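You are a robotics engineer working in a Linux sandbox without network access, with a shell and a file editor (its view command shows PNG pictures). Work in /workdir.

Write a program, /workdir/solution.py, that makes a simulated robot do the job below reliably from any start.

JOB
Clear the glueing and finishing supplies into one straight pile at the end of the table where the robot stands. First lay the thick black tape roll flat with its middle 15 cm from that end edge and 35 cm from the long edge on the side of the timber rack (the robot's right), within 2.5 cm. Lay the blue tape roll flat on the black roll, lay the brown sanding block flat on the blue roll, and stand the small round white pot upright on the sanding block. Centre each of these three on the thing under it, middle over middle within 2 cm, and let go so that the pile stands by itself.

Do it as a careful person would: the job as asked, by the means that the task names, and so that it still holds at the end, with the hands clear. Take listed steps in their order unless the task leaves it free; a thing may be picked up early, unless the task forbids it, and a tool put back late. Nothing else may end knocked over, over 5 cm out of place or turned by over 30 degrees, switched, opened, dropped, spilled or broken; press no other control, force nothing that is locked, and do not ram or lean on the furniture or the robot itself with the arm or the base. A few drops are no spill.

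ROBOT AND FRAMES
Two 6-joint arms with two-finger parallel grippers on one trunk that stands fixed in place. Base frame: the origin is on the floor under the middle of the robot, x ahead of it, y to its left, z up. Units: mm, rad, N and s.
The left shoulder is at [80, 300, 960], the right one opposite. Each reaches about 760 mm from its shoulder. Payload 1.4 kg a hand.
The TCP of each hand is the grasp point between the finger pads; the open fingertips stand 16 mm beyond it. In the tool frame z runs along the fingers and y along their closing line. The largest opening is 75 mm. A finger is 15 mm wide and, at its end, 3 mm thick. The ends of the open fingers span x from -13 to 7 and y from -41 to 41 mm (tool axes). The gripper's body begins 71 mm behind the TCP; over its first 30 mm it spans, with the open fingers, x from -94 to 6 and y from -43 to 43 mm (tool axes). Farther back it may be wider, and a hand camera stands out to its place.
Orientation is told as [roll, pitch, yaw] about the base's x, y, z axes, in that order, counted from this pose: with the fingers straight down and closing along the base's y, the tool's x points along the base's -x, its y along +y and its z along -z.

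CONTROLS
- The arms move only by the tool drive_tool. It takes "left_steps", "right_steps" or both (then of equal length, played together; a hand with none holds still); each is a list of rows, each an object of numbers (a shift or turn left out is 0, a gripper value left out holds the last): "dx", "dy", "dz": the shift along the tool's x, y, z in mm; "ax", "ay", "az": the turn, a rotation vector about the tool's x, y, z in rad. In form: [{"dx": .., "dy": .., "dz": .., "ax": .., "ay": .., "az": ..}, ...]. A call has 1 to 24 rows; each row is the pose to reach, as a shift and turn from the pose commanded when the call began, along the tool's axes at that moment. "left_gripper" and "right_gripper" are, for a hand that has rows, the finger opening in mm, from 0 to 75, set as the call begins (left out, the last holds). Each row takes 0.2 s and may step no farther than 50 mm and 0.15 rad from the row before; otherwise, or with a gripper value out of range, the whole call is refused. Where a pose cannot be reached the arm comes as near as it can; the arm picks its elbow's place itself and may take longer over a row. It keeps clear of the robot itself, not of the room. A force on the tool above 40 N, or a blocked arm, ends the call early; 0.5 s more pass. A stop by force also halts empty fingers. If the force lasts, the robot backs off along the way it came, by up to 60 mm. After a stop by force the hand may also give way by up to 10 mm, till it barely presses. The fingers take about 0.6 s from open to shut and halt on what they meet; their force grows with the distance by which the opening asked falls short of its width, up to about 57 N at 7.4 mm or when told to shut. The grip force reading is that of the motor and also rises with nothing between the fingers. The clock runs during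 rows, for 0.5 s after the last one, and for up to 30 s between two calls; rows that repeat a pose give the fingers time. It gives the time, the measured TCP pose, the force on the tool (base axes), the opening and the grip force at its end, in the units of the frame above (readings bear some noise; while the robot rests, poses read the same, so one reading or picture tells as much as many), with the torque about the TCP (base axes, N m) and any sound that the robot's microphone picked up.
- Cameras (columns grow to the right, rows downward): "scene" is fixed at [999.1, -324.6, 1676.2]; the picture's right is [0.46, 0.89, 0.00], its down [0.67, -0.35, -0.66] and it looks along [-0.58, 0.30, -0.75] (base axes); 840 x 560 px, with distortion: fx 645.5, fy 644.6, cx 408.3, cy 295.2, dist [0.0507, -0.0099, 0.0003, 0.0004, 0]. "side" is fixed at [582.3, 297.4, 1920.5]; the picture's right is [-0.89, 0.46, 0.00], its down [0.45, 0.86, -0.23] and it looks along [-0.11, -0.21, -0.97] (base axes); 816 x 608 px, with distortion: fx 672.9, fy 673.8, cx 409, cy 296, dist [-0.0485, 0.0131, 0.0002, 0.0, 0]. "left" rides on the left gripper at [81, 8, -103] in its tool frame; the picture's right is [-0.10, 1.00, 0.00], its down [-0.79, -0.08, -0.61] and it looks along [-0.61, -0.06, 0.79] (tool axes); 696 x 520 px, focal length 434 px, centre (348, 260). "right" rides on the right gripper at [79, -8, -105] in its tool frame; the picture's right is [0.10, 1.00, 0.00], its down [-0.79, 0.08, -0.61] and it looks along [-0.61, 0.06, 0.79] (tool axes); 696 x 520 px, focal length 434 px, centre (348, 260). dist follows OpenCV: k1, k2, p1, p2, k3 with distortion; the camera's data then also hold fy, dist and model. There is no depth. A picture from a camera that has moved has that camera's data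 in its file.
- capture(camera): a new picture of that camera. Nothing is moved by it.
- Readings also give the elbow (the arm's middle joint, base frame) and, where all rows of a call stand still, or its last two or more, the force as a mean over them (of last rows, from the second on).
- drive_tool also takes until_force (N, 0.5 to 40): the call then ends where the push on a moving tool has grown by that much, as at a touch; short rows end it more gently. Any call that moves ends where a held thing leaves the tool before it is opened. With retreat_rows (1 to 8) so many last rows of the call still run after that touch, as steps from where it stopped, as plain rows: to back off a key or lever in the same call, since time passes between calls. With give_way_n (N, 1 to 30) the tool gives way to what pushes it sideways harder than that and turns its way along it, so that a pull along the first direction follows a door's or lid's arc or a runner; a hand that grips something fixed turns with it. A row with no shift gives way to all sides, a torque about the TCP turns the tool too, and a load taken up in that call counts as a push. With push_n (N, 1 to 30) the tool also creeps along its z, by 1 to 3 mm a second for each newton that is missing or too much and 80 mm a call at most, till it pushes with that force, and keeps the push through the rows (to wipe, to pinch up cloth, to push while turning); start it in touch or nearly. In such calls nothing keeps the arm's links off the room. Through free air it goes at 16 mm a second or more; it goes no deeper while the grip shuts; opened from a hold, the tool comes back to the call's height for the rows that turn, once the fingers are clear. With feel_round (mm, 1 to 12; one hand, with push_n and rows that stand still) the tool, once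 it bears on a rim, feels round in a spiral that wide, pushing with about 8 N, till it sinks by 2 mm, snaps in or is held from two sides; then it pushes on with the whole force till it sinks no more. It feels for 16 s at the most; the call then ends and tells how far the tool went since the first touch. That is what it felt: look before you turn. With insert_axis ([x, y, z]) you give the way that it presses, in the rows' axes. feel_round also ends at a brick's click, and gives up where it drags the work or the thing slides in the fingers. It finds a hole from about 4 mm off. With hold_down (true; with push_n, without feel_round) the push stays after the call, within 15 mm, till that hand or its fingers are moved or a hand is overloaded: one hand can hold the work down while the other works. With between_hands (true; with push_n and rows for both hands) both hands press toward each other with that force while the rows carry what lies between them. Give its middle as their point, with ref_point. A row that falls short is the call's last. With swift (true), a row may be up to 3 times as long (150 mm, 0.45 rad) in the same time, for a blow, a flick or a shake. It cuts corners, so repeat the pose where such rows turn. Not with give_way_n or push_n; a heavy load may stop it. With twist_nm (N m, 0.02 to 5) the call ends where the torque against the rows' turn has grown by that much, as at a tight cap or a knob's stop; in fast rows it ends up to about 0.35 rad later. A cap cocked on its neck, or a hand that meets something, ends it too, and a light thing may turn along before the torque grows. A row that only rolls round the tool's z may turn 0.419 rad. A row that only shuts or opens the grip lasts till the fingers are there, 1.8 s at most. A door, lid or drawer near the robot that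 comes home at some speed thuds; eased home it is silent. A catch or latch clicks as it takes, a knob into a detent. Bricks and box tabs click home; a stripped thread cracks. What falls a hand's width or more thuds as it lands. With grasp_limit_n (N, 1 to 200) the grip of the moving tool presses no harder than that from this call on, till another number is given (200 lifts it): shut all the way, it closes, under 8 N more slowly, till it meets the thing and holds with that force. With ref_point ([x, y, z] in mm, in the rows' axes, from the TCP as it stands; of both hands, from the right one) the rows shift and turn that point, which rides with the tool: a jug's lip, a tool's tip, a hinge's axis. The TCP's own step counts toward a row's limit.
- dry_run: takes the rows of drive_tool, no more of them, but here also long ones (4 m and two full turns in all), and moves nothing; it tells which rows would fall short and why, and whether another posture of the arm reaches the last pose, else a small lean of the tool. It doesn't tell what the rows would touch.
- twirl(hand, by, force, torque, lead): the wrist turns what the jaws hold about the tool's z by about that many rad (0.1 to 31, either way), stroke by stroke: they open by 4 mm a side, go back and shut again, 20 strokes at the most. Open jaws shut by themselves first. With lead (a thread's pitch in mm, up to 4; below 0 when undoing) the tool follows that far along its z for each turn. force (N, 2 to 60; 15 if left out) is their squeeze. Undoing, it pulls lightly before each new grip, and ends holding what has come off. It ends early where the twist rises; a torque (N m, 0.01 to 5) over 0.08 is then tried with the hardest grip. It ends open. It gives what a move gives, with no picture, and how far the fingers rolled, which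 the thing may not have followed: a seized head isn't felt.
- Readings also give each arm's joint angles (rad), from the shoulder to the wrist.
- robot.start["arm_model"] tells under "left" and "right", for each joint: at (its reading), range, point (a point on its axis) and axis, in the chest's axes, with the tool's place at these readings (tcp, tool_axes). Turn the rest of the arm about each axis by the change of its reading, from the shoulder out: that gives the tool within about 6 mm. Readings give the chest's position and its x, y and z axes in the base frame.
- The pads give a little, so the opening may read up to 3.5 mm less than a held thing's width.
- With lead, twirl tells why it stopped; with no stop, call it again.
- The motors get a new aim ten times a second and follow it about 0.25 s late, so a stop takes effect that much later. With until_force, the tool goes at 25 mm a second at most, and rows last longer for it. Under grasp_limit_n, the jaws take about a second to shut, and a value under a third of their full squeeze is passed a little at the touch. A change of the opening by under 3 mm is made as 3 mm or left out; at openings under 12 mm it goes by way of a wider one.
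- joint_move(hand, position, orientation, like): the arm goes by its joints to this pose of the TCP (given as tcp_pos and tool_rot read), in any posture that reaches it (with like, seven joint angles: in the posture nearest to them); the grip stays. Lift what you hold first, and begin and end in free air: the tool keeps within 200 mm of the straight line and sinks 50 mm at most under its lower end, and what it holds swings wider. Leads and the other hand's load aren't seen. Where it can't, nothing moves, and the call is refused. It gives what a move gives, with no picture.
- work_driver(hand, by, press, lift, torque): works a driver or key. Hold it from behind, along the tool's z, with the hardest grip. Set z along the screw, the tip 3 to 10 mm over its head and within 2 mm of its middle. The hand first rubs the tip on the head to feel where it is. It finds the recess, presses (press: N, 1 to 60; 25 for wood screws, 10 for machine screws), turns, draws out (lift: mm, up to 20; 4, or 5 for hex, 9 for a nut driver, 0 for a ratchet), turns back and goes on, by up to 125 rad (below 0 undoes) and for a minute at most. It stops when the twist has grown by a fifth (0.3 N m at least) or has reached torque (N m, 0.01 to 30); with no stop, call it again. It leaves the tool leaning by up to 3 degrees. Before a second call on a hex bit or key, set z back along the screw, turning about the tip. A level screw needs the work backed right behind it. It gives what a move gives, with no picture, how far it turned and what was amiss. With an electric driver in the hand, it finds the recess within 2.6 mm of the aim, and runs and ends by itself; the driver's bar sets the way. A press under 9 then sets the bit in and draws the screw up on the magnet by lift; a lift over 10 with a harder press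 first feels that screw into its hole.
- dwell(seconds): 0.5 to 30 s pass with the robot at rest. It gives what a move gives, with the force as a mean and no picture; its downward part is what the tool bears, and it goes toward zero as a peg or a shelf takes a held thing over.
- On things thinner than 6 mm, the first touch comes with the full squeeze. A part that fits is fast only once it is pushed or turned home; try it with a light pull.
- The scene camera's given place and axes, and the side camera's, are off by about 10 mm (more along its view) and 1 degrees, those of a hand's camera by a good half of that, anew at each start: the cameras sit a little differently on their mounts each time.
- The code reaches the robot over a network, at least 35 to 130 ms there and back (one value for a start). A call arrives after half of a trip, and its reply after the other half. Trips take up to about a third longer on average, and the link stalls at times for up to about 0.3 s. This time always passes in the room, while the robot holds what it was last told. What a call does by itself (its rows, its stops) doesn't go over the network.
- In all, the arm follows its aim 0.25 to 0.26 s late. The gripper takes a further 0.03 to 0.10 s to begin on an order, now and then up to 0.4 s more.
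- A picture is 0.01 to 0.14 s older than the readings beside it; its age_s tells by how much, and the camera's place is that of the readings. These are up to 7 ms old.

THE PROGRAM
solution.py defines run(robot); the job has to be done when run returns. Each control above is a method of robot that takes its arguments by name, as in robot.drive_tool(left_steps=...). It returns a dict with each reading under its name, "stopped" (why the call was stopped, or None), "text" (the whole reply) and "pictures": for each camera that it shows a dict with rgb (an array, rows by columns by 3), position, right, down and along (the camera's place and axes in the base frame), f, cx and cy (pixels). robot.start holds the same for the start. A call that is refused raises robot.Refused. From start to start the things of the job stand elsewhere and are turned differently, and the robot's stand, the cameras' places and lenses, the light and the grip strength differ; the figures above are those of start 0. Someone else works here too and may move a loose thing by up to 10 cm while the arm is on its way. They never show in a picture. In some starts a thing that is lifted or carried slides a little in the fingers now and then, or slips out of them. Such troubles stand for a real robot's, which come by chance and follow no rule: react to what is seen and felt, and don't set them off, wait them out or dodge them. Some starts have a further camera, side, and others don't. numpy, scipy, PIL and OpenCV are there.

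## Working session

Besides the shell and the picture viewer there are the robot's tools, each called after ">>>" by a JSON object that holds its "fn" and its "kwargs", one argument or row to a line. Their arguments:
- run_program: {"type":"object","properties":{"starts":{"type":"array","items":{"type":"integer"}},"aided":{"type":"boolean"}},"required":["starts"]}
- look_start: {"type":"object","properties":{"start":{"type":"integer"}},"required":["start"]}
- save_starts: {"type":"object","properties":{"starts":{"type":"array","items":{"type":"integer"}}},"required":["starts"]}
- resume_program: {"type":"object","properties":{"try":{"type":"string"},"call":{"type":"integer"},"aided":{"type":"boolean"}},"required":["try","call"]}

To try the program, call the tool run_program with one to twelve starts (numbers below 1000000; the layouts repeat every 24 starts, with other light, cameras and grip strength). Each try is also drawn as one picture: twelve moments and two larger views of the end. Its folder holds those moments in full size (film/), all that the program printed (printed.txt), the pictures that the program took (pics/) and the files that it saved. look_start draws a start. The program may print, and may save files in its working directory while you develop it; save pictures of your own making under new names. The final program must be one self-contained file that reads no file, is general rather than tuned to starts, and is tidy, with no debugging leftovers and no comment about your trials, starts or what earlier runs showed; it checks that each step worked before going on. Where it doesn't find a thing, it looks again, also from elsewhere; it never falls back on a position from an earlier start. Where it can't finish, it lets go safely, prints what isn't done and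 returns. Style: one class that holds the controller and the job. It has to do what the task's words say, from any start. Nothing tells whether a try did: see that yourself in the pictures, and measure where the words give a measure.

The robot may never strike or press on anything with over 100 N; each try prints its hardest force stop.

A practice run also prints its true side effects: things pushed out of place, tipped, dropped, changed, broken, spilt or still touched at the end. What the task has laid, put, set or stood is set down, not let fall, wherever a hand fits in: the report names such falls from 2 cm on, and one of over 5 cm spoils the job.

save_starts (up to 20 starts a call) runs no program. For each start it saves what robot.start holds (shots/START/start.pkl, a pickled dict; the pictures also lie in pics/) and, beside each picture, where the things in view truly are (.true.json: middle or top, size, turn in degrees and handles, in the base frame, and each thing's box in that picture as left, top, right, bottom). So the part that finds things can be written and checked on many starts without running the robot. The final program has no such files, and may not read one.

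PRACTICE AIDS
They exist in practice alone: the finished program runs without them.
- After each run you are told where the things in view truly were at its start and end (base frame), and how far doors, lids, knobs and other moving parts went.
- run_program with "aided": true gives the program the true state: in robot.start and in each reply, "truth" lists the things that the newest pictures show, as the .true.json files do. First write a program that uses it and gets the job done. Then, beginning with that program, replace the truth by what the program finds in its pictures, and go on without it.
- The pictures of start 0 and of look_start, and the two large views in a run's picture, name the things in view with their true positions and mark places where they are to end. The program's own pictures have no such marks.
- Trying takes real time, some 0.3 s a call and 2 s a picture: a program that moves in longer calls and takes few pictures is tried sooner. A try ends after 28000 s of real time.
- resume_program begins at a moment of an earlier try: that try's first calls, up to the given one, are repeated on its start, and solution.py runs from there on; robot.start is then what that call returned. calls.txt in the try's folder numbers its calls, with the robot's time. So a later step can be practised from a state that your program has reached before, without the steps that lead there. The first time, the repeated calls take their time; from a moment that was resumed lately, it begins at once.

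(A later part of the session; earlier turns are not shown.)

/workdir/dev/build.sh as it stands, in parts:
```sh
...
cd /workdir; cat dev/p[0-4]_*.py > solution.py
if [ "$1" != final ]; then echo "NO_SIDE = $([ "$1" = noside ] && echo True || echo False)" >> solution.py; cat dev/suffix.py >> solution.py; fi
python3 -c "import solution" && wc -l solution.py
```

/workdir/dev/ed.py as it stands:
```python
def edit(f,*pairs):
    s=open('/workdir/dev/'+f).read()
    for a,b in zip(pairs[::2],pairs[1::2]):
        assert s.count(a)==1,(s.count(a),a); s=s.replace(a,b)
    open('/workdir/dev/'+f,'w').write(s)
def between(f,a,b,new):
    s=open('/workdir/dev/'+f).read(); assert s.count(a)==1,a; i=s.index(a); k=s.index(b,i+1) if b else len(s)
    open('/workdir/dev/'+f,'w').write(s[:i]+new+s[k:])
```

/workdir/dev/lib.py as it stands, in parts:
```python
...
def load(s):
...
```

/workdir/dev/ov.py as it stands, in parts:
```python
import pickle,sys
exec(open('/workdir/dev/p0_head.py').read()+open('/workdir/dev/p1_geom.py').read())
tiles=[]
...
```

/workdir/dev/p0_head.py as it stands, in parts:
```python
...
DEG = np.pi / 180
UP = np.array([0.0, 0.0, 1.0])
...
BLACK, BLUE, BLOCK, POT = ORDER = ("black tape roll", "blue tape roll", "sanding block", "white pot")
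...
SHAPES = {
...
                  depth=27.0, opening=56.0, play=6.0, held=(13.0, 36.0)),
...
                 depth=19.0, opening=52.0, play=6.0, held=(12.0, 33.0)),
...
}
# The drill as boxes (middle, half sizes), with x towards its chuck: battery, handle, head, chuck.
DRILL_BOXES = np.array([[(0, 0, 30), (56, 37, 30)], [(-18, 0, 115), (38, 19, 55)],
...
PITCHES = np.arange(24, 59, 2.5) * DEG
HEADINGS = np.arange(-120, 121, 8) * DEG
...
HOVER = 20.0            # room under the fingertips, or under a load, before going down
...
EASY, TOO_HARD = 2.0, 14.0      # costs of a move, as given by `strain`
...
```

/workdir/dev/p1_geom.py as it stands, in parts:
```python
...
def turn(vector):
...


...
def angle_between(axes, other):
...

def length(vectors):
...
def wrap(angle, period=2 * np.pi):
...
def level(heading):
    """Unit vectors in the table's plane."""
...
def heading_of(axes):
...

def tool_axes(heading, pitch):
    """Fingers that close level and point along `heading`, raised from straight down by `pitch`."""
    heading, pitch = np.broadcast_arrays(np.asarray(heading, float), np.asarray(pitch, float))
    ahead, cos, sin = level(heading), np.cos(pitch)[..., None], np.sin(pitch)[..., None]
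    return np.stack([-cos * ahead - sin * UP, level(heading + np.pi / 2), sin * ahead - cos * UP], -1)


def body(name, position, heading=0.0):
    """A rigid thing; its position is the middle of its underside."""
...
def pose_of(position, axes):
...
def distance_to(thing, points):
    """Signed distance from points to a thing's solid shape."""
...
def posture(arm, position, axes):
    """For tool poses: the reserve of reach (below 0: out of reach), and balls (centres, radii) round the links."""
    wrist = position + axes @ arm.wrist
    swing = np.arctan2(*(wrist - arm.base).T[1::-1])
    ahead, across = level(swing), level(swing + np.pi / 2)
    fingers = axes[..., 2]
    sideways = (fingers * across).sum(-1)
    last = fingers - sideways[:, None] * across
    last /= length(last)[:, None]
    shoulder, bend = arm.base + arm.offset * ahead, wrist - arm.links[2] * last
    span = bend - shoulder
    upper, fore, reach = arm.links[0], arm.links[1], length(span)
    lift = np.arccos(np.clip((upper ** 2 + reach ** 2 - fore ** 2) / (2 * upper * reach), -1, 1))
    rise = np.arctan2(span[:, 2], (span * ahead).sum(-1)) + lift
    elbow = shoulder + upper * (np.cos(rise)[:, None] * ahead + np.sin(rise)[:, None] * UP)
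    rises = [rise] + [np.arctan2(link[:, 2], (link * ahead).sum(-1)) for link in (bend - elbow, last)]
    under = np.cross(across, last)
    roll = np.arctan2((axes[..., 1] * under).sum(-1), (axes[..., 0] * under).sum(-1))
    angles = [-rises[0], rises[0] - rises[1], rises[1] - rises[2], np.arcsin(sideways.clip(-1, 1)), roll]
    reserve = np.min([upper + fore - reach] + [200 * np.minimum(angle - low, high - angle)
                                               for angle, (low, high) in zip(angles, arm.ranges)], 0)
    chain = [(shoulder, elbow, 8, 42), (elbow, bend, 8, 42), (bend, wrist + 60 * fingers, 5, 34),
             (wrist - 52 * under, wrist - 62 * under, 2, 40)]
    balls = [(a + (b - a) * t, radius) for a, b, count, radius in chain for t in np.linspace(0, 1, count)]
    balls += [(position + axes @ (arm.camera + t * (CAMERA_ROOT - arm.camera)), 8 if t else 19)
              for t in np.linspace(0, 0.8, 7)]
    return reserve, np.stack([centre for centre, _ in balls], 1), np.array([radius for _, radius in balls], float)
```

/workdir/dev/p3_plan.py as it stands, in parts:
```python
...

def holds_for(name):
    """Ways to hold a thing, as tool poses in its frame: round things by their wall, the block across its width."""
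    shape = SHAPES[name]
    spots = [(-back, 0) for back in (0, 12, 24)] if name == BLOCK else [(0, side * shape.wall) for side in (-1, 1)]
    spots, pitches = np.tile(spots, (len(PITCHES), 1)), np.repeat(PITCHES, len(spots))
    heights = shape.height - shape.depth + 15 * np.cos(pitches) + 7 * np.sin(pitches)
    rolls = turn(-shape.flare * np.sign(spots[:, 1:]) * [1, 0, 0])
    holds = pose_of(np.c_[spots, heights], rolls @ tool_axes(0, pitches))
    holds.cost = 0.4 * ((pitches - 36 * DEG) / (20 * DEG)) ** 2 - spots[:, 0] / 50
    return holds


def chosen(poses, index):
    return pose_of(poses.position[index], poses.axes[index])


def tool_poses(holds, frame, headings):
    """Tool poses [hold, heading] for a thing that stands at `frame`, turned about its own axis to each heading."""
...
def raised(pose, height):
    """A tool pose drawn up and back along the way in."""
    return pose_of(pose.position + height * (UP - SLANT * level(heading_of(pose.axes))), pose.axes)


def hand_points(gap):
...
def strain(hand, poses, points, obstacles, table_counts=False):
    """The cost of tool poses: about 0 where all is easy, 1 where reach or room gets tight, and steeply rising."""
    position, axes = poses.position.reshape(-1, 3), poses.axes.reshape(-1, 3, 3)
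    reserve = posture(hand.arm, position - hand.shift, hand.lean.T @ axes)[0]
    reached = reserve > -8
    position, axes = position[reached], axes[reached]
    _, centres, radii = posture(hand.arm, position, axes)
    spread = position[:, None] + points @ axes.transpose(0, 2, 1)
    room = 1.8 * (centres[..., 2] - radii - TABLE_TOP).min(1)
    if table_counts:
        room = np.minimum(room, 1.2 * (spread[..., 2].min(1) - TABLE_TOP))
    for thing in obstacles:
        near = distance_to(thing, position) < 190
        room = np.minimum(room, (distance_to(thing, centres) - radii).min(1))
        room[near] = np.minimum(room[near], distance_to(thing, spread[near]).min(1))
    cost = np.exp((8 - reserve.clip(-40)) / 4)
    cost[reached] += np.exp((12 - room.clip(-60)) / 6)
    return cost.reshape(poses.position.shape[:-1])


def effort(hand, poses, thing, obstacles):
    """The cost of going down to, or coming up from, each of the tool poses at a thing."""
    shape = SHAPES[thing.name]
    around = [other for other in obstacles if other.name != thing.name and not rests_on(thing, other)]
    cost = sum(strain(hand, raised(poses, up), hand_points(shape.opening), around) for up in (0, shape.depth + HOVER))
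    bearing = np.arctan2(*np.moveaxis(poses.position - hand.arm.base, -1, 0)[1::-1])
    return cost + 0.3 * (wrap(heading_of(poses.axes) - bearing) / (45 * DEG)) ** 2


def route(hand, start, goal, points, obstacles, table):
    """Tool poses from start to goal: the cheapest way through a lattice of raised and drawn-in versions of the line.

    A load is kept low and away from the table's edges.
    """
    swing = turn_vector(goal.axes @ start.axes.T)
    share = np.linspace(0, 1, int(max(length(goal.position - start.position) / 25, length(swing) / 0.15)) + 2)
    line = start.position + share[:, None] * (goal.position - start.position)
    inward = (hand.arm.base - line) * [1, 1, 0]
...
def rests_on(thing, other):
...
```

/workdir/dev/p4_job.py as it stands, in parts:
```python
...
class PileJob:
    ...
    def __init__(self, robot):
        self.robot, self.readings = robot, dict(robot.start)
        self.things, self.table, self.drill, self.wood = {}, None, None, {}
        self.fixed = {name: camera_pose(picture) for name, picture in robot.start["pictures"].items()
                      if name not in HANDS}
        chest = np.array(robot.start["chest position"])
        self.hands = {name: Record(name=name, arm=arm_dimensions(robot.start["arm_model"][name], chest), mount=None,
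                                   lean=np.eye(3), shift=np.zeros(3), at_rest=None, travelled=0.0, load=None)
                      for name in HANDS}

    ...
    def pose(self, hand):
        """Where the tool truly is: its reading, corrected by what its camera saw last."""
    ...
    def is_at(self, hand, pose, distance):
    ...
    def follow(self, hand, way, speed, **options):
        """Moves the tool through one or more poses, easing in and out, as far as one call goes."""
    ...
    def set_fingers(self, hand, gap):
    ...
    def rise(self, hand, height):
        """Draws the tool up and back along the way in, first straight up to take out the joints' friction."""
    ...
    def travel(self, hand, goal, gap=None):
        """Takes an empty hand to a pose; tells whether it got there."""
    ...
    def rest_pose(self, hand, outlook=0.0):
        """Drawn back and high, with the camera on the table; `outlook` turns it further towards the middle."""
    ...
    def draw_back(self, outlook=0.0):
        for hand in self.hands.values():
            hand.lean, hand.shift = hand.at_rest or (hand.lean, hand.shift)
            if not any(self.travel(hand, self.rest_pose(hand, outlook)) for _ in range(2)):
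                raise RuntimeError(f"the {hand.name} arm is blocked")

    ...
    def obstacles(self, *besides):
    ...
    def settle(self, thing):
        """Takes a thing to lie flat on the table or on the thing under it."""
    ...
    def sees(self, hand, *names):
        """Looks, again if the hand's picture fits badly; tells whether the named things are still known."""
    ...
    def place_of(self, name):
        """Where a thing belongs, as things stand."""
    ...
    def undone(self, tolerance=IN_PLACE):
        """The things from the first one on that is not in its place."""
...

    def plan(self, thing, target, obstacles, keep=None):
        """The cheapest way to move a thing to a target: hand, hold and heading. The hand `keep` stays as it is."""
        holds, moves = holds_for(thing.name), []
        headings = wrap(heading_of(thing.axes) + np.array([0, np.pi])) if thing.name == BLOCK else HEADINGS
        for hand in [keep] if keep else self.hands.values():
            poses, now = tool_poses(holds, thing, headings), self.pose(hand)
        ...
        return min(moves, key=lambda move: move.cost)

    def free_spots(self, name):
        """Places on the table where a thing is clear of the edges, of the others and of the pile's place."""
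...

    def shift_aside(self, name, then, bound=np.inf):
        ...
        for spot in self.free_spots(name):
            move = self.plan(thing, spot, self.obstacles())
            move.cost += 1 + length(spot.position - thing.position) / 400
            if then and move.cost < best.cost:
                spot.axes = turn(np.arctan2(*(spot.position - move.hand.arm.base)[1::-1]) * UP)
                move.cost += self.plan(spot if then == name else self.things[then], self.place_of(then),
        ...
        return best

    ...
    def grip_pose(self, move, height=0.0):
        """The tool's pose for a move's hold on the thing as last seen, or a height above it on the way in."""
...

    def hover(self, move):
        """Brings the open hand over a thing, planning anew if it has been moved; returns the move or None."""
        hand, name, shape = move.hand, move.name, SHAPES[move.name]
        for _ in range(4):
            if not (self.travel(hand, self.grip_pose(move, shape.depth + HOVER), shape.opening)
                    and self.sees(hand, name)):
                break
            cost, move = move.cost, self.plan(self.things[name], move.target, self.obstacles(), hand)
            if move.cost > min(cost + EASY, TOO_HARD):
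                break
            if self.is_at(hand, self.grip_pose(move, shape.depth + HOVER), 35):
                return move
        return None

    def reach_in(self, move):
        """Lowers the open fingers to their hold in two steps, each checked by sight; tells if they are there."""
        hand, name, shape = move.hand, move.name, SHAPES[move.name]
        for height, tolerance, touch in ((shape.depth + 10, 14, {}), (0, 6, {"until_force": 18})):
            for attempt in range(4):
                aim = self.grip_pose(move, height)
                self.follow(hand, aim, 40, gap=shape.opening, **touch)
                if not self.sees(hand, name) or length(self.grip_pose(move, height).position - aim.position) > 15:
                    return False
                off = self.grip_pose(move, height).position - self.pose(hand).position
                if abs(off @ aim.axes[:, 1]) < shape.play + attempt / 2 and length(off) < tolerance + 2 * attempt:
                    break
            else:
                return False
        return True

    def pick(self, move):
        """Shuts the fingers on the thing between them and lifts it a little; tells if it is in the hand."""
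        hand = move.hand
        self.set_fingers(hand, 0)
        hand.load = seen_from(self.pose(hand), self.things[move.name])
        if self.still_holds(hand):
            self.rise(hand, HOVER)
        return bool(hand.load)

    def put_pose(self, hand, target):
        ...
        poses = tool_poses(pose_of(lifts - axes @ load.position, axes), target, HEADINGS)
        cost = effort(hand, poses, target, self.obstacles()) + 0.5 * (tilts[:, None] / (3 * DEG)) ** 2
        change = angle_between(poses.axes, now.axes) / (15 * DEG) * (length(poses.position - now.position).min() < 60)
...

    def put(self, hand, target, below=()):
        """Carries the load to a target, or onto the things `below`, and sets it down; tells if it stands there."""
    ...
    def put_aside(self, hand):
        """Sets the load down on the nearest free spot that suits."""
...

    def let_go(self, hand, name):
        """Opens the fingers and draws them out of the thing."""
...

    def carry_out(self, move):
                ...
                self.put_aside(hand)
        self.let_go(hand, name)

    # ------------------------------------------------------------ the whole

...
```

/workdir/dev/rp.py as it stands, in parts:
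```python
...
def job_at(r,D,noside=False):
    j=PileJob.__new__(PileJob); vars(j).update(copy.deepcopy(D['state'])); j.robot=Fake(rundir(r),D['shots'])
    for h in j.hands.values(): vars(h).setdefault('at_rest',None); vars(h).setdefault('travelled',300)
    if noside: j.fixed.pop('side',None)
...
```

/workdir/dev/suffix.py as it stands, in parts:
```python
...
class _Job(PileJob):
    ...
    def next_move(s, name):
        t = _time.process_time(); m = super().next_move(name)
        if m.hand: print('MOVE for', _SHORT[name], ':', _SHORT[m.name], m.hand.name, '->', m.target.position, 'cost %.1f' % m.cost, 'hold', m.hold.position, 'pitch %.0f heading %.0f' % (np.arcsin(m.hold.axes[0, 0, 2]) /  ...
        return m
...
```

```bash
cd /workdir/dev; for f in p0_head p1_geom p2_vision p3_plan p4_job; do cp $f.py old/${f}_c.py; done; python3 - <<'EOF'
from ed import *
edit('p0_head.py','''# The drill as boxes''','''HOOK = Record(depth=9.0, opening=0.0, play=8.0)         # the same for shut fingers that draw a roll nearer
# The drill as boxes''')
edit('p1_geom.py','''def tool_axes(''','''def bearing_of(vectors):
    return np.arctan2(vectors[..., 1], vectors[..., 0])


def tool_axes(''',"swing = np.arctan2(*(wrist - arm.base).T[1::-1])","swing = bearing_of(wrist - arm.base)")
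between('p3_plan.py','def holds_for(','def chosen(','''def tip_drop(pitches):
    """How far the fingertips reach below the TCP."""
    return 15 * np.cos(pitches) + 7 * np.sin(pitches)


def holds_for(name):
    """Ways to hold a thing, as tool poses in its frame: round things by their wall, the block across its width."""
    shape = SHAPES[name]
    spots = [(-back, 0) for back in (0, 12, 24, 34)] if name == BLOCK else [(0, -shape.wall), (0, shape.wall)]
    spots, pitches = np.tile(spots, (len(PITCHES), 1)), np.repeat(PITCHES, len(spots))
    rolls = turn(-shape.flare * np.sign(spots[:, 1:]) * [1, 0, 0])
    return Record(position=np.c_[spots, shape.height - shape.depth + tip_drop(pitches)], grip=shape,
                  axes=rolls @ tool_axes(0, pitches),
                  cost=0.4 * ((pitches - 36 * DEG) / (20 * DEG)) ** 2 + (spots[:, 0] / 32) ** 2)


def hooks_for(name):
    """Ways to hook the shut fingertips behind a roll's near wall. Rolling the hand lifts its camera off the table."""
    shape = SHAPES[name]
    pitches, rolls = np.reshape(np.meshgrid(np.arange(42, 70, 3), [0, -22, 22, -45, 45]), (2, -1)) * DEG
    ahead = HOOK.depth * np.tan(pitches) - shape.core - 4
    return Record(position=np.c_[ahead, 0 * ahead, shape.height - HOOK.depth + tip_drop(pitches)], grip=HOOK,
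                  axes=tool_axes(0, pitches) @ turn(rolls[:, None] * UP),
                  cost=((pitches - 42 * DEG) / (25 * DEG)) ** 2 + (rolls / (70 * DEG)) ** 2)


''')
edit('p3_plan.py',"SLANT * level(heading_of(pose.axes))","SLANT * level(bearing_of(pose.axes[..., 2]))",
"    reserve = posture(hand.arm, position - hand.shift, hand.lean.T @ axes)[0]","    lean, shift = hand.at_work or (hand.lean, hand.shift)\n    reserve = posture(hand.arm, position - shift, lean.T @ axes)[0]")
between('p3_plan.py','def effort(','def route(','''def effort(hand, poses, grip, thing, obstacles):
    """The cost of going down to, or coming up from, each of the tool poses at a thing."""
    around = [other for other in obstacles if other.name != thing.name and not rests_on(thing, other)]
    cost = sum(strain(hand, raised(poses, up), hand_points(grip.opening), around) for up in (0, grip.depth + HOVER))
    askew = wrap(bearing_of(poses.axes[..., 2]) - bearing_of(poses.position - hand.arm.base))
    return cost + 0.3 * (askew / (45 * DEG)) ** 2


''')
between('p4_job.py','    def plan(','    def free_spots(','''    def cheapest(self, hand, thing, holds, headings, cost, keep):
        """The move with the cheapest hold and heading; with `keep`, those near the hand's pose are preferred."""
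        poses, now = tool_poses(holds, thing, headings), self.pose(hand)
        change = length(poses.position - now.position + 40 * UP) / 120 + angle_between(poses.axes, now.axes) / 0.7
        cost = cost + holds.cost[:, None]
        hold, heading = np.unravel_index((cost + bool(keep) * change).argmin(), cost.shape)
        return Record(name=thing.name, hand=hand, cost=cost[hold, heading], heading=headings[heading],
                      hold=chosen(holds, [hold]), grip=holds.grip)

    def plan_carry(self, thing, target, obstacles, keep=None):
        """The cheapest way to lift a thing to a target, with either hand or with the hand `keep`."""
        holds, moves = holds_for(thing.name), []
        headings = wrap(heading_of(thing.axes) + np.array([0, np.pi])) if thing.name == BLOCK else HEADINGS
        for hand in [keep] if keep else self.hands.values():
            cost = effort(hand, tool_poses(holds, thing, headings), holds.grip, thing, obstacles)
            cost += effort(hand, tool_poses(holds, target, HEADINGS), holds.grip, target, obstacles).min(1)[:, None]
            moves.append(self.cheapest(hand, thing, holds, headings, cost, keep))
        return Record(**vars(min(moves, key=lambda move: move.cost)), target=target)

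    def plan_drag(self, thing, target, obstacles, keep=None):
        """The cheapest way to draw a roll nearer, counting the carry to its target that is to follow."""
        hooks, best = hooks_for(thing.name), Record(cost=np.inf)
        poses = tool_poses(hooks, thing, HEADINGS)
        around = [other for other in obstacles if other.name != thing.name]
        lasting = [other for other in around if other.name not in ORDER[ORDER.index(thing.name):]]
        for hand in [keep] if keep else self.hands.values():
            cost = 2 + effort(hand, poses, HOOK, thing, obstacles)
            for pull in (20, 40, 60, 80):
                ways = -pull * level(HEADINGS)
                room = np.min([distance_to(other, thing.position + ways + 12 * UP) for other in around], 0)
                cost = cost + np.exp((SHAPES[thing.name].radius + 6 - room) / 4)
                cost = cost + strain(hand, pose_of(poses.position + ways, poses.axes), hand_points(0), around) / 4
                move = self.cheapest(hand, thing, hooks, HEADINGS, cost, keep)
                move.pull = -pull * level(move.heading)
                if move.cost < min(best.cost, TOO_HARD):
                    after = self.plan_carry(body(thing.name, thing.position + move.pull), target, lasting)
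                    move.cost += min(after.cost, 6 - pull / 40)
                    best = min(best, move, key=lambda option: option.cost)
        return Record(**vars(best), target=target)

    def plan(self, thing, target, obstacles):
        """The first move in bringing a thing to a target: a carry, or a drag for a roll that lies too far out."""
        move = self.plan_carry(thing, target, obstacles)
        if move.cost > 2 * EASY and SHAPES[thing.name].core and self.plan_carry(thing, target, []).cost > EASY:
            move = min(move, self.plan_drag(thing, target, obstacles), key=lambda option: option.cost)
        return move

''')
edit('p4_job.py',"            move = self.plan(thing, spot, self.obstacles())","            move = self.plan_carry(thing, spot, self.obstacles())",
"turn(np.arctan2(*(spot.position - move.hand.arm.base)[1::-1]) * UP)","turn(bearing_of(spot.position - move.hand.arm.base) * UP)",
"cost = effort(hand, poses, target, self.obstacles()) + 0.5 * (tilts[:, None] / (3 * DEG)) ** 2","cost = effort(hand, poses, SHAPES[load.name], target, self.obstacles()) + (tilts[:, None] / (4 * DEG)) ** 2",
"at_rest=None, travelled=0.0, load=None)","at_rest=None, at_work=None,\n                                   travelled=0.0, load=None)",
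"self.travel(hand, self.rest_pose(hand, outlook))","self.travel(hand, self.rest_pose(hand, outlook), 75)")
between('p4_job.py','    def hover(','    def pick(','''    def hover(self, move):
        """Brings the hand over a thing and plans anew by what it sees there; returns the move or None."""
        hand, name, height = move.hand, move.name, move.grip.depth + HOVER
        planner = self.plan_drag if move.grip is HOOK else self.plan_carry
        for _ in range(4):
            expected, cost = self.things[name].position.copy(), move.cost
            if not (self.travel(hand, self.grip_pose(move, height), move.grip.opening) and self.sees(hand, name)):
                break
            hand.at_work = hand.lean, hand.shift
            move = planner(self.things[name], move.target, self.obstacles(), hand)
            if move.cost > TOO_HARD or move.cost > cost + EASY and length(self.things[name].position - expected) > 15:
                break
            if self.is_at(hand, self.grip_pose(move, height), 35):
                return move
        return None

    def reach_in(self, move):
        """Lowers the fingers to their hold in two steps, each checked by sight; tells if they are there."""
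        hand, name, grip = move.hand, move.name, move.grip
        for height, tolerance, touch in ((grip.depth + 10, 14, {}), (0, 6, {"until_force": 18})):
            for attempt in range(4):
                aim = self.grip_pose(move, height)
                self.follow(hand, aim, 40, gap=grip.opening, **touch)
                if not self.sees(hand, name) or length(self.grip_pose(move, height).position - aim.position) > 15:
                    return False
                off = self.grip_pose(move, height).position - self.pose(hand).position
                if abs(off @ aim.axes[:, 1]) < grip.play + attempt / 2 and length(off) < tolerance + 2 * attempt:
                    break
            else:
                return False
        return True

    def drag(self, move):
        """Draws the hooked roll along the table."""
        aim, thing = self.grip_pose(move), self.things[move.name]
        self.follow(move.hand, pose_of(aim.position + move.pull - 3 * UP, aim.axes), 25, until_force=20)
        thing.position = thing.position + (self.pose(move.hand).position - aim.position) * [1, 1, 0]

''')
between('p4_job.py','    def let_go(','    # ------------------------------------------------------------ the whole','''    def let_go(self, hand, grip):
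        """Frees the fingers and draws them out of the thing."""
        self.set_fingers(hand, grip.opening)
        if hand.load:
            thing, hand.load = self.things[hand.load.name], None
            self.settle(thing)
        self.rise(hand, grip.depth + HOVER)

    def carry_out(self, move):
        """Tries one move, and leaves the hand empty and clear. The next survey tells what came of it."""
        hand, name = move.hand, move.name
        to_place = name in self.undone()[:1] and length(move.target.position - self.place_of(name).position) < 1
        below = ORDER[:ORDER.index(name)] if to_place else ()
        move = self.hover(move)
        if not move:
            return
        if self.reach_in(move):
            if move.grip is HOOK:
                self.drag(move)
            elif self.pick(move) and not self.put(hand, move.target, below) and hand.load:
                self.put_aside(hand)
        self.let_go(hand, move.grip)

''')
edit('p4_job.py',"self.let_go(hand, name)","self.let_go(hand, SHAPES[name])")
edit('rp.py',"vars(h).setdefault('at_rest',None)","vars(h).setdefault('at_rest',None); vars(h).setdefault('at_work',None)")
edit('suffix.py',"_SHORT[m.name], m.hand.name,","_SHORT[m.name] + '-drag' * (m.grip is HOOK), m.hand.name,","if m.hand: print","if getattr(m, 'hand', None): print")
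EOF
cat t5.py
```

```text
from lib import *
np.set_printoptions(precision=0,suppress=True)
def job_for(s):
    d,T=load(s); j=PileJob(Record(start=d)); j.table=T[TABLE]; j.drill=T[DRILL]; j.things={n:T[n] for n in ORDER}; return j
def show(m): return '%s %s c%.1f p%.0f h%.0f %s'%(m.name.split()[0],m.hand.name[0],m.cost,np.arcsin(m.hold.axes[0,0,2])/DEG,m.heading/DEG,m.target.position[:2])
if __name__=='__main__':
  for s in range(24):
    if s==7: continue
    j=job_for(s); line='%2d'%s; t=time.time()
    for k in range(9):
        n=(j.undone() or [None])[0]
        if not n: break
        m=j.next_move(n); line+=' | '+show(m); j.things[m.name]=m.target
    print(line,'%.0fs'%(time.time()-t),flush=True)
```

```bash
cd /workdir/dev && ls -la && wc -l p*.py && cat p0_head.py p1_geom.py
```

```text
total 212
drwxr-xr-x 3 agent agent  4096 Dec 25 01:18 .
drwxr-xr-x 7 agent agent  4096 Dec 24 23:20 ..
-rw-r--r-- 1 agent agent  1899 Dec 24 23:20 base.py
-rwxr-xr-x 1 agent agent   286 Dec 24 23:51 build.sh
-rw-r--r-- 1 agent agent    76 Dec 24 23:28 col.py
-rw-r--r-- 1 agent agent   393 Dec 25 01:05 ed.py
-rw-r--r-- 1 agent agent  3631 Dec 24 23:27 fcal.py
-rw-r--r-- 1 agent agent   818 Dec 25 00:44 hv.py
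-rw-r--r-- 1 agent agent  1057 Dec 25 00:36 lg.py
-rw-r--r-- 1 agent agent  2029 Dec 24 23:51 lib.py
-rw-r--r-- 1 agent agent   632 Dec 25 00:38 lk.py
drwxr-xr-x 2 agent agent  4096 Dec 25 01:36 old
-rw-r--r-- 1 agent agent  1675 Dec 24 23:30 ov.py
-rw-r--r-- 1 agent agent  3385 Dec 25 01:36 p0_head.py
-rw-r--r-- 1 agent agent  7308 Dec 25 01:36 p1_geom.py
-rw-r--r-- 1 agent agent 22440 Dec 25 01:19 p2_vision.py
-rw-r--r-- 1 agent agent  6928 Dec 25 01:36 p3_plan.py
-rw-r--r-- 1 agent agent 32841 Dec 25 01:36 p4_job.py
-rw-r--r-- 1 agent agent  3016 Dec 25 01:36 rp.py
-rw-r--r-- 1 agent agent  3795 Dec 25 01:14 seq.py
-rw-r--r-- 1 agent agent   981 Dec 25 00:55 sh.py
-rw-r--r-- 1 agent agent  5448 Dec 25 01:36 suffix.py
-rw-r--r-- 1 agent agent   730 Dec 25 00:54 sv.py
-rw-r--r-- 1 agent agent   807 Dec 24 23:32 t1.py
-rw-r--r-- 1 agent agent   228 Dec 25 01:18 t10.py
-rw-r--r-- 1 agent agent   659 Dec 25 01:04 t11.py
-rw-r--r-- 1 agent agent  2431 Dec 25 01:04 t12.py
-rw-r--r-- 1 agent agent  1541 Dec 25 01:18 t13.py
-rw-r--r-- 1 agent agent  2143 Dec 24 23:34 t2.py
-rw-r--r-- 1 agent agent  1515 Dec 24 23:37 t3.py
-rw-r--r-- 1 agent agent   506 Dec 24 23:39 t4.py
-rw-r--r-- 1 agent agent   688 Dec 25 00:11 t5.py
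-rw-r--r-- 1 agent agent  1940 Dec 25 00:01 t6.py
-rw-r--r-- 1 agent agent   605 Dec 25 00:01 t7.py
-rw-r--r-- 1 agent agent  1635 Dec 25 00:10 t8.py
-rw-r--r-- 1 agent agent   710 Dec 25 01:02 t9.py
-rw-r--r-- 1 agent agent   505 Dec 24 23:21 tile.py
   57 p0_head.py
  170 p1_geom.py
  409 p2_vision.py
  134 p3_plan.py
  603 p4_job.py
 1373 total
"""Piles up a black tape roll, a blue tape roll, a sanding block and a pot at the near end of the table.

Lengths are in mm and angles in rad, in the robot's base frame. Every thing has a shape model that is fitted to
the edges in the pictures. All cameras together give the layout; the hand's own camera guides each grip and each
setting down, since the arms' readings are not exact.
"""
from types import SimpleNamespace as Record

import cv2
import numpy as np
from scipy.ndimage import maximum_filter1d, uniform_filter1d
from scipy.sparse import coo_matrix
from scipy.sparse.csgraph import dijkstra
from scipy.spatial.transform import Rotation

DEG = np.pi / 180
UP = np.array([0.0, 0.0, 1.0])
TOOL_DOWN = np.diag([-1.0, 1.0, -1.0])
HANDS = ("right", "left")
TABLE_TOP = 900.0
FROM_END_EDGE, FROM_LONG_EDGE = 150.0, 350.0

BLACK, BLUE, BLOCK, POT = ORDER = ("black tape roll", "blue tape roll", "sanding block", "white pot")
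DRILL, TABLE = "drill", "table"

# profile: (radius, height) along the outside of a round thing; wall: radius at which it is pinched; flare: that
# wall's outward lean; depth: how far the fingertips go below the top; opening: finger gap on the way in; play: how
# far the open fingers may be off to one side; held: finger gaps that show a good grip.
SHAPES = {
    BLACK: Record(height=48.0, radius=57.5, profile=[(57.5, 0), (57.5, 48)], core=39.7, wall=46.0, flare=0.0,
                  depth=27.0, opening=56.0, play=6.0, held=(13.0, 36.0)),
    BLUE: Record(height=25.0, radius=56.0, profile=[(56.0, 0), (56.0, 25)], core=39.7, wall=46.0, flare=0.0,
                 depth=19.0, opening=52.0, play=6.0, held=(12.0, 33.0)),
    BLOCK: Record(height=30.0, radius=63.0, half=np.array([55.0, 31.0]), core=None, flare=0.0,
                  depth=23.0, opening=75.0, play=3.0, held=(54.0, 68.0)),
    POT: Record(height=45.0, radius=42.0, profile=[(35.3, 0), (36.0, 3), (41.8, 44.7)], core=None, wall=38.0,
                flare=6 * DEG, depth=21.0, opening=38.0, play=4.0, held=(1.2, 18.0)),
}
HOOK = Record(depth=9.0, opening=0.0, play=8.0)         # the same for shut fingers that draw a roll nearer
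# The drill as boxes (middle, half sizes), with x towards its chuck: battery, handle, head, chuck.
DRILL_BOXES = np.array([[(0, 0, 30), (56, 37, 30)], [(-18, 0, 115), (38, 19, 55)],
                        [(-12, 0, 198), (72, 31, 33)], [(110, 0, 198), (50, 22, 22)]], float)
BLOCK_CHAMFER, POT_INNER_RIM = 3.0, 39.7
CAMERA_PLACE, CAMERA_ROOT = np.array([86.0, 0.0, -114.0]), np.array([-43.0, 0.0, -135.0])

PITCHES = np.arange(24, 59, 2.5) * DEG
HEADINGS = np.arange(-120, 121, 8) * DEG
SLANT = 0.55            # a hand comes in and leaves along a line that leans back by this much per mm of height
HOVER = 20.0            # room under the fingertips, or under a load, before going down
SLACK = 12.0            # what the joints' friction swallows of a lift that follows a descent
IN_PLACE = 12.0         # a thing this near its place is left there
EASY, TOO_HARD = 2.0, 14.0      # costs of a move, as given by `strain`
# How a load may have moved in the fingers: (mm down, degrees about the closing line).
SLIDES = [(drop, angle) for angle in (0, 12, -12, 25, -25, 42, -42) for drop in (0, 13, 26)]
MOST_MOVES = 24
FAINTEST_EDGE = 0.012
INERTIA = 4.0           # how strongly a fit holds on to what was known, since neighbouring edge points err alike


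# ---------------------------------------------------------------- geometry

def turn(vector):
    return Rotation.from_rotvec(vector).as_matrix()


def turn_vector(matrix):
    return Rotation.from_matrix(matrix).as_rotvec()


def squared(axes):
    """The axes freed of rounding errors."""
    return turn(turn_vector(axes))


def angle_between(axes, other):
    return np.arccos(np.clip(((axes * other).sum((-2, -1)) - 1) / 2, -1, 1))


def length(vectors):
    return np.linalg.norm(vectors, axis=-1)


def wrap(angle, period=2 * np.pi):
    return (angle + period / 2) % period - period / 2


def level(heading):
    """Unit vectors in the table's plane."""
    return np.stack([np.cos(heading), np.sin(heading), np.zeros_like(heading)], -1)


def heading_of(axes):
    return np.arctan2(-axes[..., 0, 1], axes[..., 1, 1])


def bearing_of(vectors):
    return np.arctan2(vectors[..., 1], vectors[..., 0])


def tool_axes(heading, pitch):
    """Fingers that close level and point along `heading`, raised from straight down by `pitch`."""
    heading, pitch = np.broadcast_arrays(np.asarray(heading, float), np.asarray(pitch, float))
    ahead, cos, sin = level(heading), np.cos(pitch)[..., None], np.sin(pitch)[..., None]
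    return np.stack([-cos * ahead - sin * UP, level(heading + np.pi / 2), sin * ahead - cos * UP], -1)


def body(name, position, heading=0.0):
    """A rigid thing; its position is the middle of its underside."""
    return Record(name=name, position=np.array(position, float), axes=turn(heading * UP))


def pose_of(position, axes):
    return Record(position=np.array(position, float), axes=np.array(axes, float))


def seen_from(frame, thing):
    """The thing's pose in another pose's coordinates."""
    return Record(name=thing.name, position=(thing.position - frame.position) @ frame.axes,
                  axes=squared(frame.axes.T @ thing.axes))


def carried_by(frame, thing):
    return Record(**{**vars(thing), "position": frame.position + frame.axes @ thing.position,
                     "axes": frame.axes @ thing.axes})


def middle(thing):
    return thing.position + thing.axes[:, 2] * SHAPES[thing.name].height / 2


def circle(radius, height, count):
    return radius * level(np.arange(count) * 2 * np.pi / count) + height * UP


def box_corners(centre, half):
    return np.array(centre) + np.array(half) * [(x, y, z) for x in (-1, 1) for y in (-1, 1) for z in (-1, 1)]


def vertices(name, count):
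    """Points in a thing's own frame whose convex hull is its shape."""
    shape = SHAPES[name]
    if name != BLOCK:
        return np.vstack([circle(radius, height, count) for radius, height in shape.profile])
    half = np.r_[shape.half, shape.height / 2]
    return np.vstack([box_corners(half * UP, half - BLOCK_CHAMFER * (1 - face)) for face in np.eye(3)])


def filled(corners):
    """Points spread over a convex part, given its corners."""
    first, second = np.triu_indices(len(corners), 1)
    between = [corners[first] + (corners[second] - corners[first]) * t for t in (0.25, 0.5, 0.75)]
    points = np.vstack([corners, *between])
    return points[np.unique(np.round(points / 11), axis=0, return_index=True)[1]]


def distance_to(thing, points):
    """Signed distance from points to a thing's solid shape."""
    local = (points - thing.position) @ thing.axes
    if thing.name == TABLE:
        beyond = [local * [-1, -1, 1]]
    elif thing.name == DRILL:
        beyond = [abs(local - centre) - half for centre, half in DRILL_BOXES]
    else:
        shape = SHAPES[thing.name]
        upward = abs(local[..., 2:] - shape.height / 2) - shape.height / 2
        across = abs(local[..., :2]) - shape.half if thing.name == BLOCK else \
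            length(local[..., :2])[..., None] - shape.radius
        beyond = [np.concatenate([across, upward], -1)]
    return np.min([length(np.maximum(b, 0)) + np.minimum(b.max(-1), 0) for b in beyond], 0)


def finger_parts(gap):
    """Both fingers as convex parts in the tool's frame."""
    sections = [(-9, 2.5, 15), (-28, 7, -14), (-60, 24, -56), (-94, 24, -70)]
    parts = []
    for side in (-1, 1):
        rings = [[(x, side * (gap / 2 + y), z) for x in (8, far) for y in (0, thick)] for far, thick, z in sections]
        parts += [np.array(a + b, float) for a, b in zip(rings, rings[1:])]
    return parts


def palm_part(gap):
    return box_corners((-43, 0, -84), (51, max(45, gap / 2 + 24), 18))


def arm_dimensions(model, chest):
    """Link lengths and joint ranges, as angles between the links, from the robot's own description of an arm."""
    point, axis = np.array(model["point"]) + chest, np.array(model["axis"])
    ranges = np.array(model["range"]) - np.array(model["at"])[:, None]
    ahead = np.cross(axis[1], UP)
    wrist = point[6] + axis[6] * ((point[5] - point[6]) @ axis[6])
    links = np.diff([point[1], point[3], point[4], wrist], axis=0)
    rise = np.arctan2(links[:, 2], links @ ahead)
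    return Record(base=np.array([*point[0, :2], point[1, 2]]), offset=(point[1] - point[0]) @ ahead,
                  camera=CAMERA_PLACE, links=length(links),
                  wrist=np.array(model["tool_axes"]) @ (wrist - chest - model["tcp"]),
                  ranges=[ranges[1] - rise[0], ranges[3] + rise[0] - rise[1], ranges[4] + rise[1] - rise[2],
                          np.array(model["range"][5]) - np.pi / 2, np.array(model["range"][6])])


def posture(arm, position, axes):
    """For tool poses: the reserve of reach (below 0: out of reach), and balls (centres, radii) round the links."""
    wrist = position + axes @ arm.wrist
    swing = bearing_of(wrist - arm.base)
    ahead, across = level(swing), level(swing + np.pi / 2)
    fingers = axes[..., 2]
    sideways = (fingers * across).sum(-1)
    last = fingers - sideways[:, None] * across
    last /= length(last)[:, None]
    shoulder, bend = arm.base + arm.offset * ahead, wrist - arm.links[2] * last
    span = bend - shoulder
    upper, fore, reach = arm.links[0], arm.links[1], length(span)
    lift = np.arccos(np.clip((upper ** 2 + reach ** 2 - fore ** 2) / (2 * upper * reach), -1, 1))
    rise = np.arctan2(span[:, 2], (span * ahead).sum(-1)) + lift
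    elbow = shoulder + upper * (np.cos(rise)[:, None] * ahead + np.sin(rise)[:, None] * UP)
    rises = [rise] + [np.arctan2(link[:, 2], (link * ahead).sum(-1)) for link in (bend - elbow, last)]
    under = np.cross(across, last)
    roll = np.arctan2((axes[..., 1] * under).sum(-1), (axes[..., 0] * under).sum(-1))
    angles = [-rises[0], rises[0] - rises[1], rises[1] - rises[2], np.arcsin(sideways.clip(-1, 1)), roll]
    reserve = np.min([upper + fore - reach] + [200 * np.minimum(angle - low, high - angle)
                                               for angle, (low, high) in zip(angles, arm.ranges)], 0)
    chain = [(shoulder, elbow, 8, 42), (elbow, bend, 8, 42), (bend, wrist + 60 * fingers, 5, 34),
             (wrist - 52 * under, wrist - 62 * under, 2, 40)]
    balls = [(a + (b - a) * t, radius) for a, b, count, radius in chain for t in np.linspace(0, 1, count)]
    balls += [(position + axes @ (arm.camera + t * (CAMERA_ROOT - arm.camera)), 8 if t else 19)
              for t in np.linspace(0, 0.8, 7)]
    return reserve, np.stack([centre for centre, _ in balls], 1), np.array([radius for _, radius in balls], float)
```

```bash
cd /workdir/dev && cat p3_plan.py
```

```text
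# ---------------------------------------------------------------- planning

def tip_drop(pitches):
    """How far the fingertips reach below the TCP."""
    return 15 * np.cos(pitches) + 7 * np.sin(pitches)


def holds_for(name):
    """Ways to hold a thing, as tool poses in its frame: round things by their wall, the block across its width."""
    shape = SHAPES[name]
    spots = [(-back, 0) for back in (0, 12, 24, 34)] if name == BLOCK else [(0, -shape.wall), (0, shape.wall)]
    spots, pitches = np.tile(spots, (len(PITCHES), 1)), np.repeat(PITCHES, len(spots))
    rolls = turn(-shape.flare * np.sign(spots[:, 1:]) * [1, 0, 0])
    return Record(position=np.c_[spots, shape.height - shape.depth + tip_drop(pitches)], grip=shape,
                  axes=rolls @ tool_axes(0, pitches),
                  cost=0.4 * ((pitches - 36 * DEG) / (20 * DEG)) ** 2 + (spots[:, 0] / 32) ** 2)


def hooks_for(name):
    """Ways to hook the shut fingertips behind a roll's near wall. Rolling the hand lifts its camera off the table."""
    shape = SHAPES[name]
    pitches, rolls = np.reshape(np.meshgrid(np.arange(42, 70, 3), [0, -22, 22, -45, 45]), (2, -1)) * DEG
    ahead = HOOK.depth * np.tan(pitches) - shape.core - 4
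    return Record(position=np.c_[ahead, 0 * ahead, shape.height - HOOK.depth + tip_drop(pitches)], grip=HOOK,
                  axes=tool_axes(0, pitches) @ turn(rolls[:, None] * UP),
                  cost=((pitches - 42 * DEG) / (25 * DEG)) ** 2 + (rolls / (70 * DEG)) ** 2)


def chosen(poses, index):
    return pose_of(poses.position[index], poses.axes[index])


def tool_poses(holds, frame, headings):
    """Tool poses [hold, heading] for a thing that stands at `frame`, turned about its own axis to each heading."""
    spins = frame.axes @ turn((headings - heading_of(frame.axes))[:, None] * UP)
    return pose_of(frame.position + np.einsum("hij,sj->shi", spins, holds.position), spins @ holds.axes[:, None])


def raised(pose, height):
    """A tool pose drawn up and back along the way in."""
    return pose_of(pose.position + height * (UP - SLANT * level(bearing_of(pose.axes[..., 2]))), pose.axes)


def hand_points(gap):
    return np.vstack([filled(part) for part in finger_parts(gap) + [palm_part(gap)]])


def strain(hand, poses, points, obstacles, table_counts=False):
    """The cost of tool poses: about 0 where all is easy, 1 where reach or room gets tight, and steeply rising."""
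    position, axes = poses.position.reshape(-1, 3), poses.axes.reshape(-1, 3, 3)
    lean, shift = hand.at_work or (hand.lean, hand.shift)
    reserve = posture(hand.arm, position - shift, lean.T @ axes)[0]
    reached = reserve > -8
    position, axes = position[reached], axes[reached]
    _, centres, radii = posture(hand.arm, position, axes)
    spread = position[:, None] + points @ axes.transpose(0, 2, 1)
    room = 1.8 * (centres[..., 2] - radii - TABLE_TOP).min(1)
    if table_counts:
        room = np.minimum(room, 1.2 * (spread[..., 2].min(1) - TABLE_TOP))
    for thing in obstacles:
        near = distance_to(thing, position) < 190
        room = np.minimum(room, (distance_to(thing, centres) - radii).min(1))
        room[near] = np.minimum(room[near], distance_to(thing, spread[near]).min(1))
    cost = np.exp((8 - reserve.clip(-40)) / 4)
    cost[reached] += np.exp((12 - room.clip(-60)) / 6)
    return cost.reshape(poses.position.shape[:-1])


def effort(hand, poses, grip, thing, obstacles):
    """The cost of going down to, or coming up from, each of the tool poses at a thing."""
    around = [other for other in obstacles if other.name != thing.name and not rests_on(thing, other)]
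    cost = sum(strain(hand, raised(poses, up), hand_points(grip.opening), around) for up in (0, grip.depth + HOVER))
    askew = wrap(bearing_of(poses.axes[..., 2]) - bearing_of(poses.position - hand.arm.base))
    return cost + 0.3 * (askew / (45 * DEG)) ** 2


def route(hand, start, goal, points, obstacles, table):
    """Tool poses from start to goal: the cheapest way through a lattice of raised and drawn-in versions of the line.

    A load is kept low and away from the table's edges.
    """
    swing = turn_vector(goal.axes @ start.axes.T)
    share = np.linspace(0, 1, int(max(length(goal.position - start.position) / 25, length(swing) / 0.15)) + 2)
    line = start.position + share[:, None] * (goal.position - start.position)
    inward = (hand.arm.base - line) * [1, 1, 0]
    ups, ins = np.arange(-5, 9) * 18.0, np.arange(-2, 11) * 22.0
    nodes = line[:, None, None] + ups[:, None, None] * UP + ins[:, None] * (inward.T / length(inward)).T[:, None, None]
    axes = np.broadcast_to((turn(share[:, None] * swing) @ start.axes)[:, None, None], (*nodes.shape, 3))
    cost = 1 + 6 * strain(hand, pose_of(nodes, axes), points, obstacles, True)
    if hand.load:
        load = (nodes + axes @ hand.load.position - table.position) @ table.axes
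        cost += (load[..., 2].clip(0) + 20) / 25 * (1 + np.exp((80 - load[..., :2].min(-1)) / 30))
    states = np.concatenate([nodes, 0 * nodes[..., :1] + 100 * length(swing) * share[:, None, None, None]], -1)
    index = np.arange(cost.size).reshape(cost.shape)
    padded, states, cost = np.pad(index, 1, mode="edge"), states.reshape(-1, 4), cost.ravel()
    around = np.lib.stride_tricks.sliding_window_view(padded, (3, 3, 3)).reshape(-1, 27)
    first, second = np.unique(np.c_[np.repeat(index.ravel(), 27), around.ravel()], axis=0).T
    weights = (1 + length(states[first] - states[second])) * (cost[first] + cost[second])
    begin, end = index[[0, -1], np.argmin(abs(ups)), np.argmin(abs(ins))]
    following = dijkstra(coo_matrix((weights, (first, second))), indices=end, return_predecessors=True)[1]
    way = [begin]
    while way[-1] != end:
        way.append(following[way[-1]])
    steps = np.c_[states[way, :3], share[np.unravel_index(way, index.shape)[0]]]
    steps = np.vstack([steps[0], *np.linspace(steps[:-1], steps[1:], 5, axis=1)[:, 1:]])
    steps = uniform_filter1d(np.pad(steps, ((3, 3), (0, 0)), mode="edge"), 7, axis=0, mode="nearest")
    return pose_of(steps[:, :3], turn(steps[:, 3:] * swing) @ start.axes)


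def gap_between(thing, other):
    """The level distance between two things' outlines; below 0 where one reaches over the other."""
    def flat(item):
        return body(item.name, [*item.position[:2], 0], heading_of(item.axes))

    rim = filled(vertices(thing.name, 16)) * [1, 1, 0] + 12 * UP
    return distance_to(flat(other), flat(thing).position + rim @ flat(thing).axes.T).min()


def top_of(thing):
    return thing.position + SHAPES[thing.name].height * thing.axes[:, 2]


def lowest(thing):
    return thing.position[2] + (vertices(thing.name, 24) @ thing.axes[2]).min()


def tilt_of(thing):
    return np.arccos(min(thing.axes[2, 2], 1))


def rests_on(thing, other):
    return other.name != DRILL and thing.position[2] > other.position[2] + 12 and gap_between(thing, other) < 2
```

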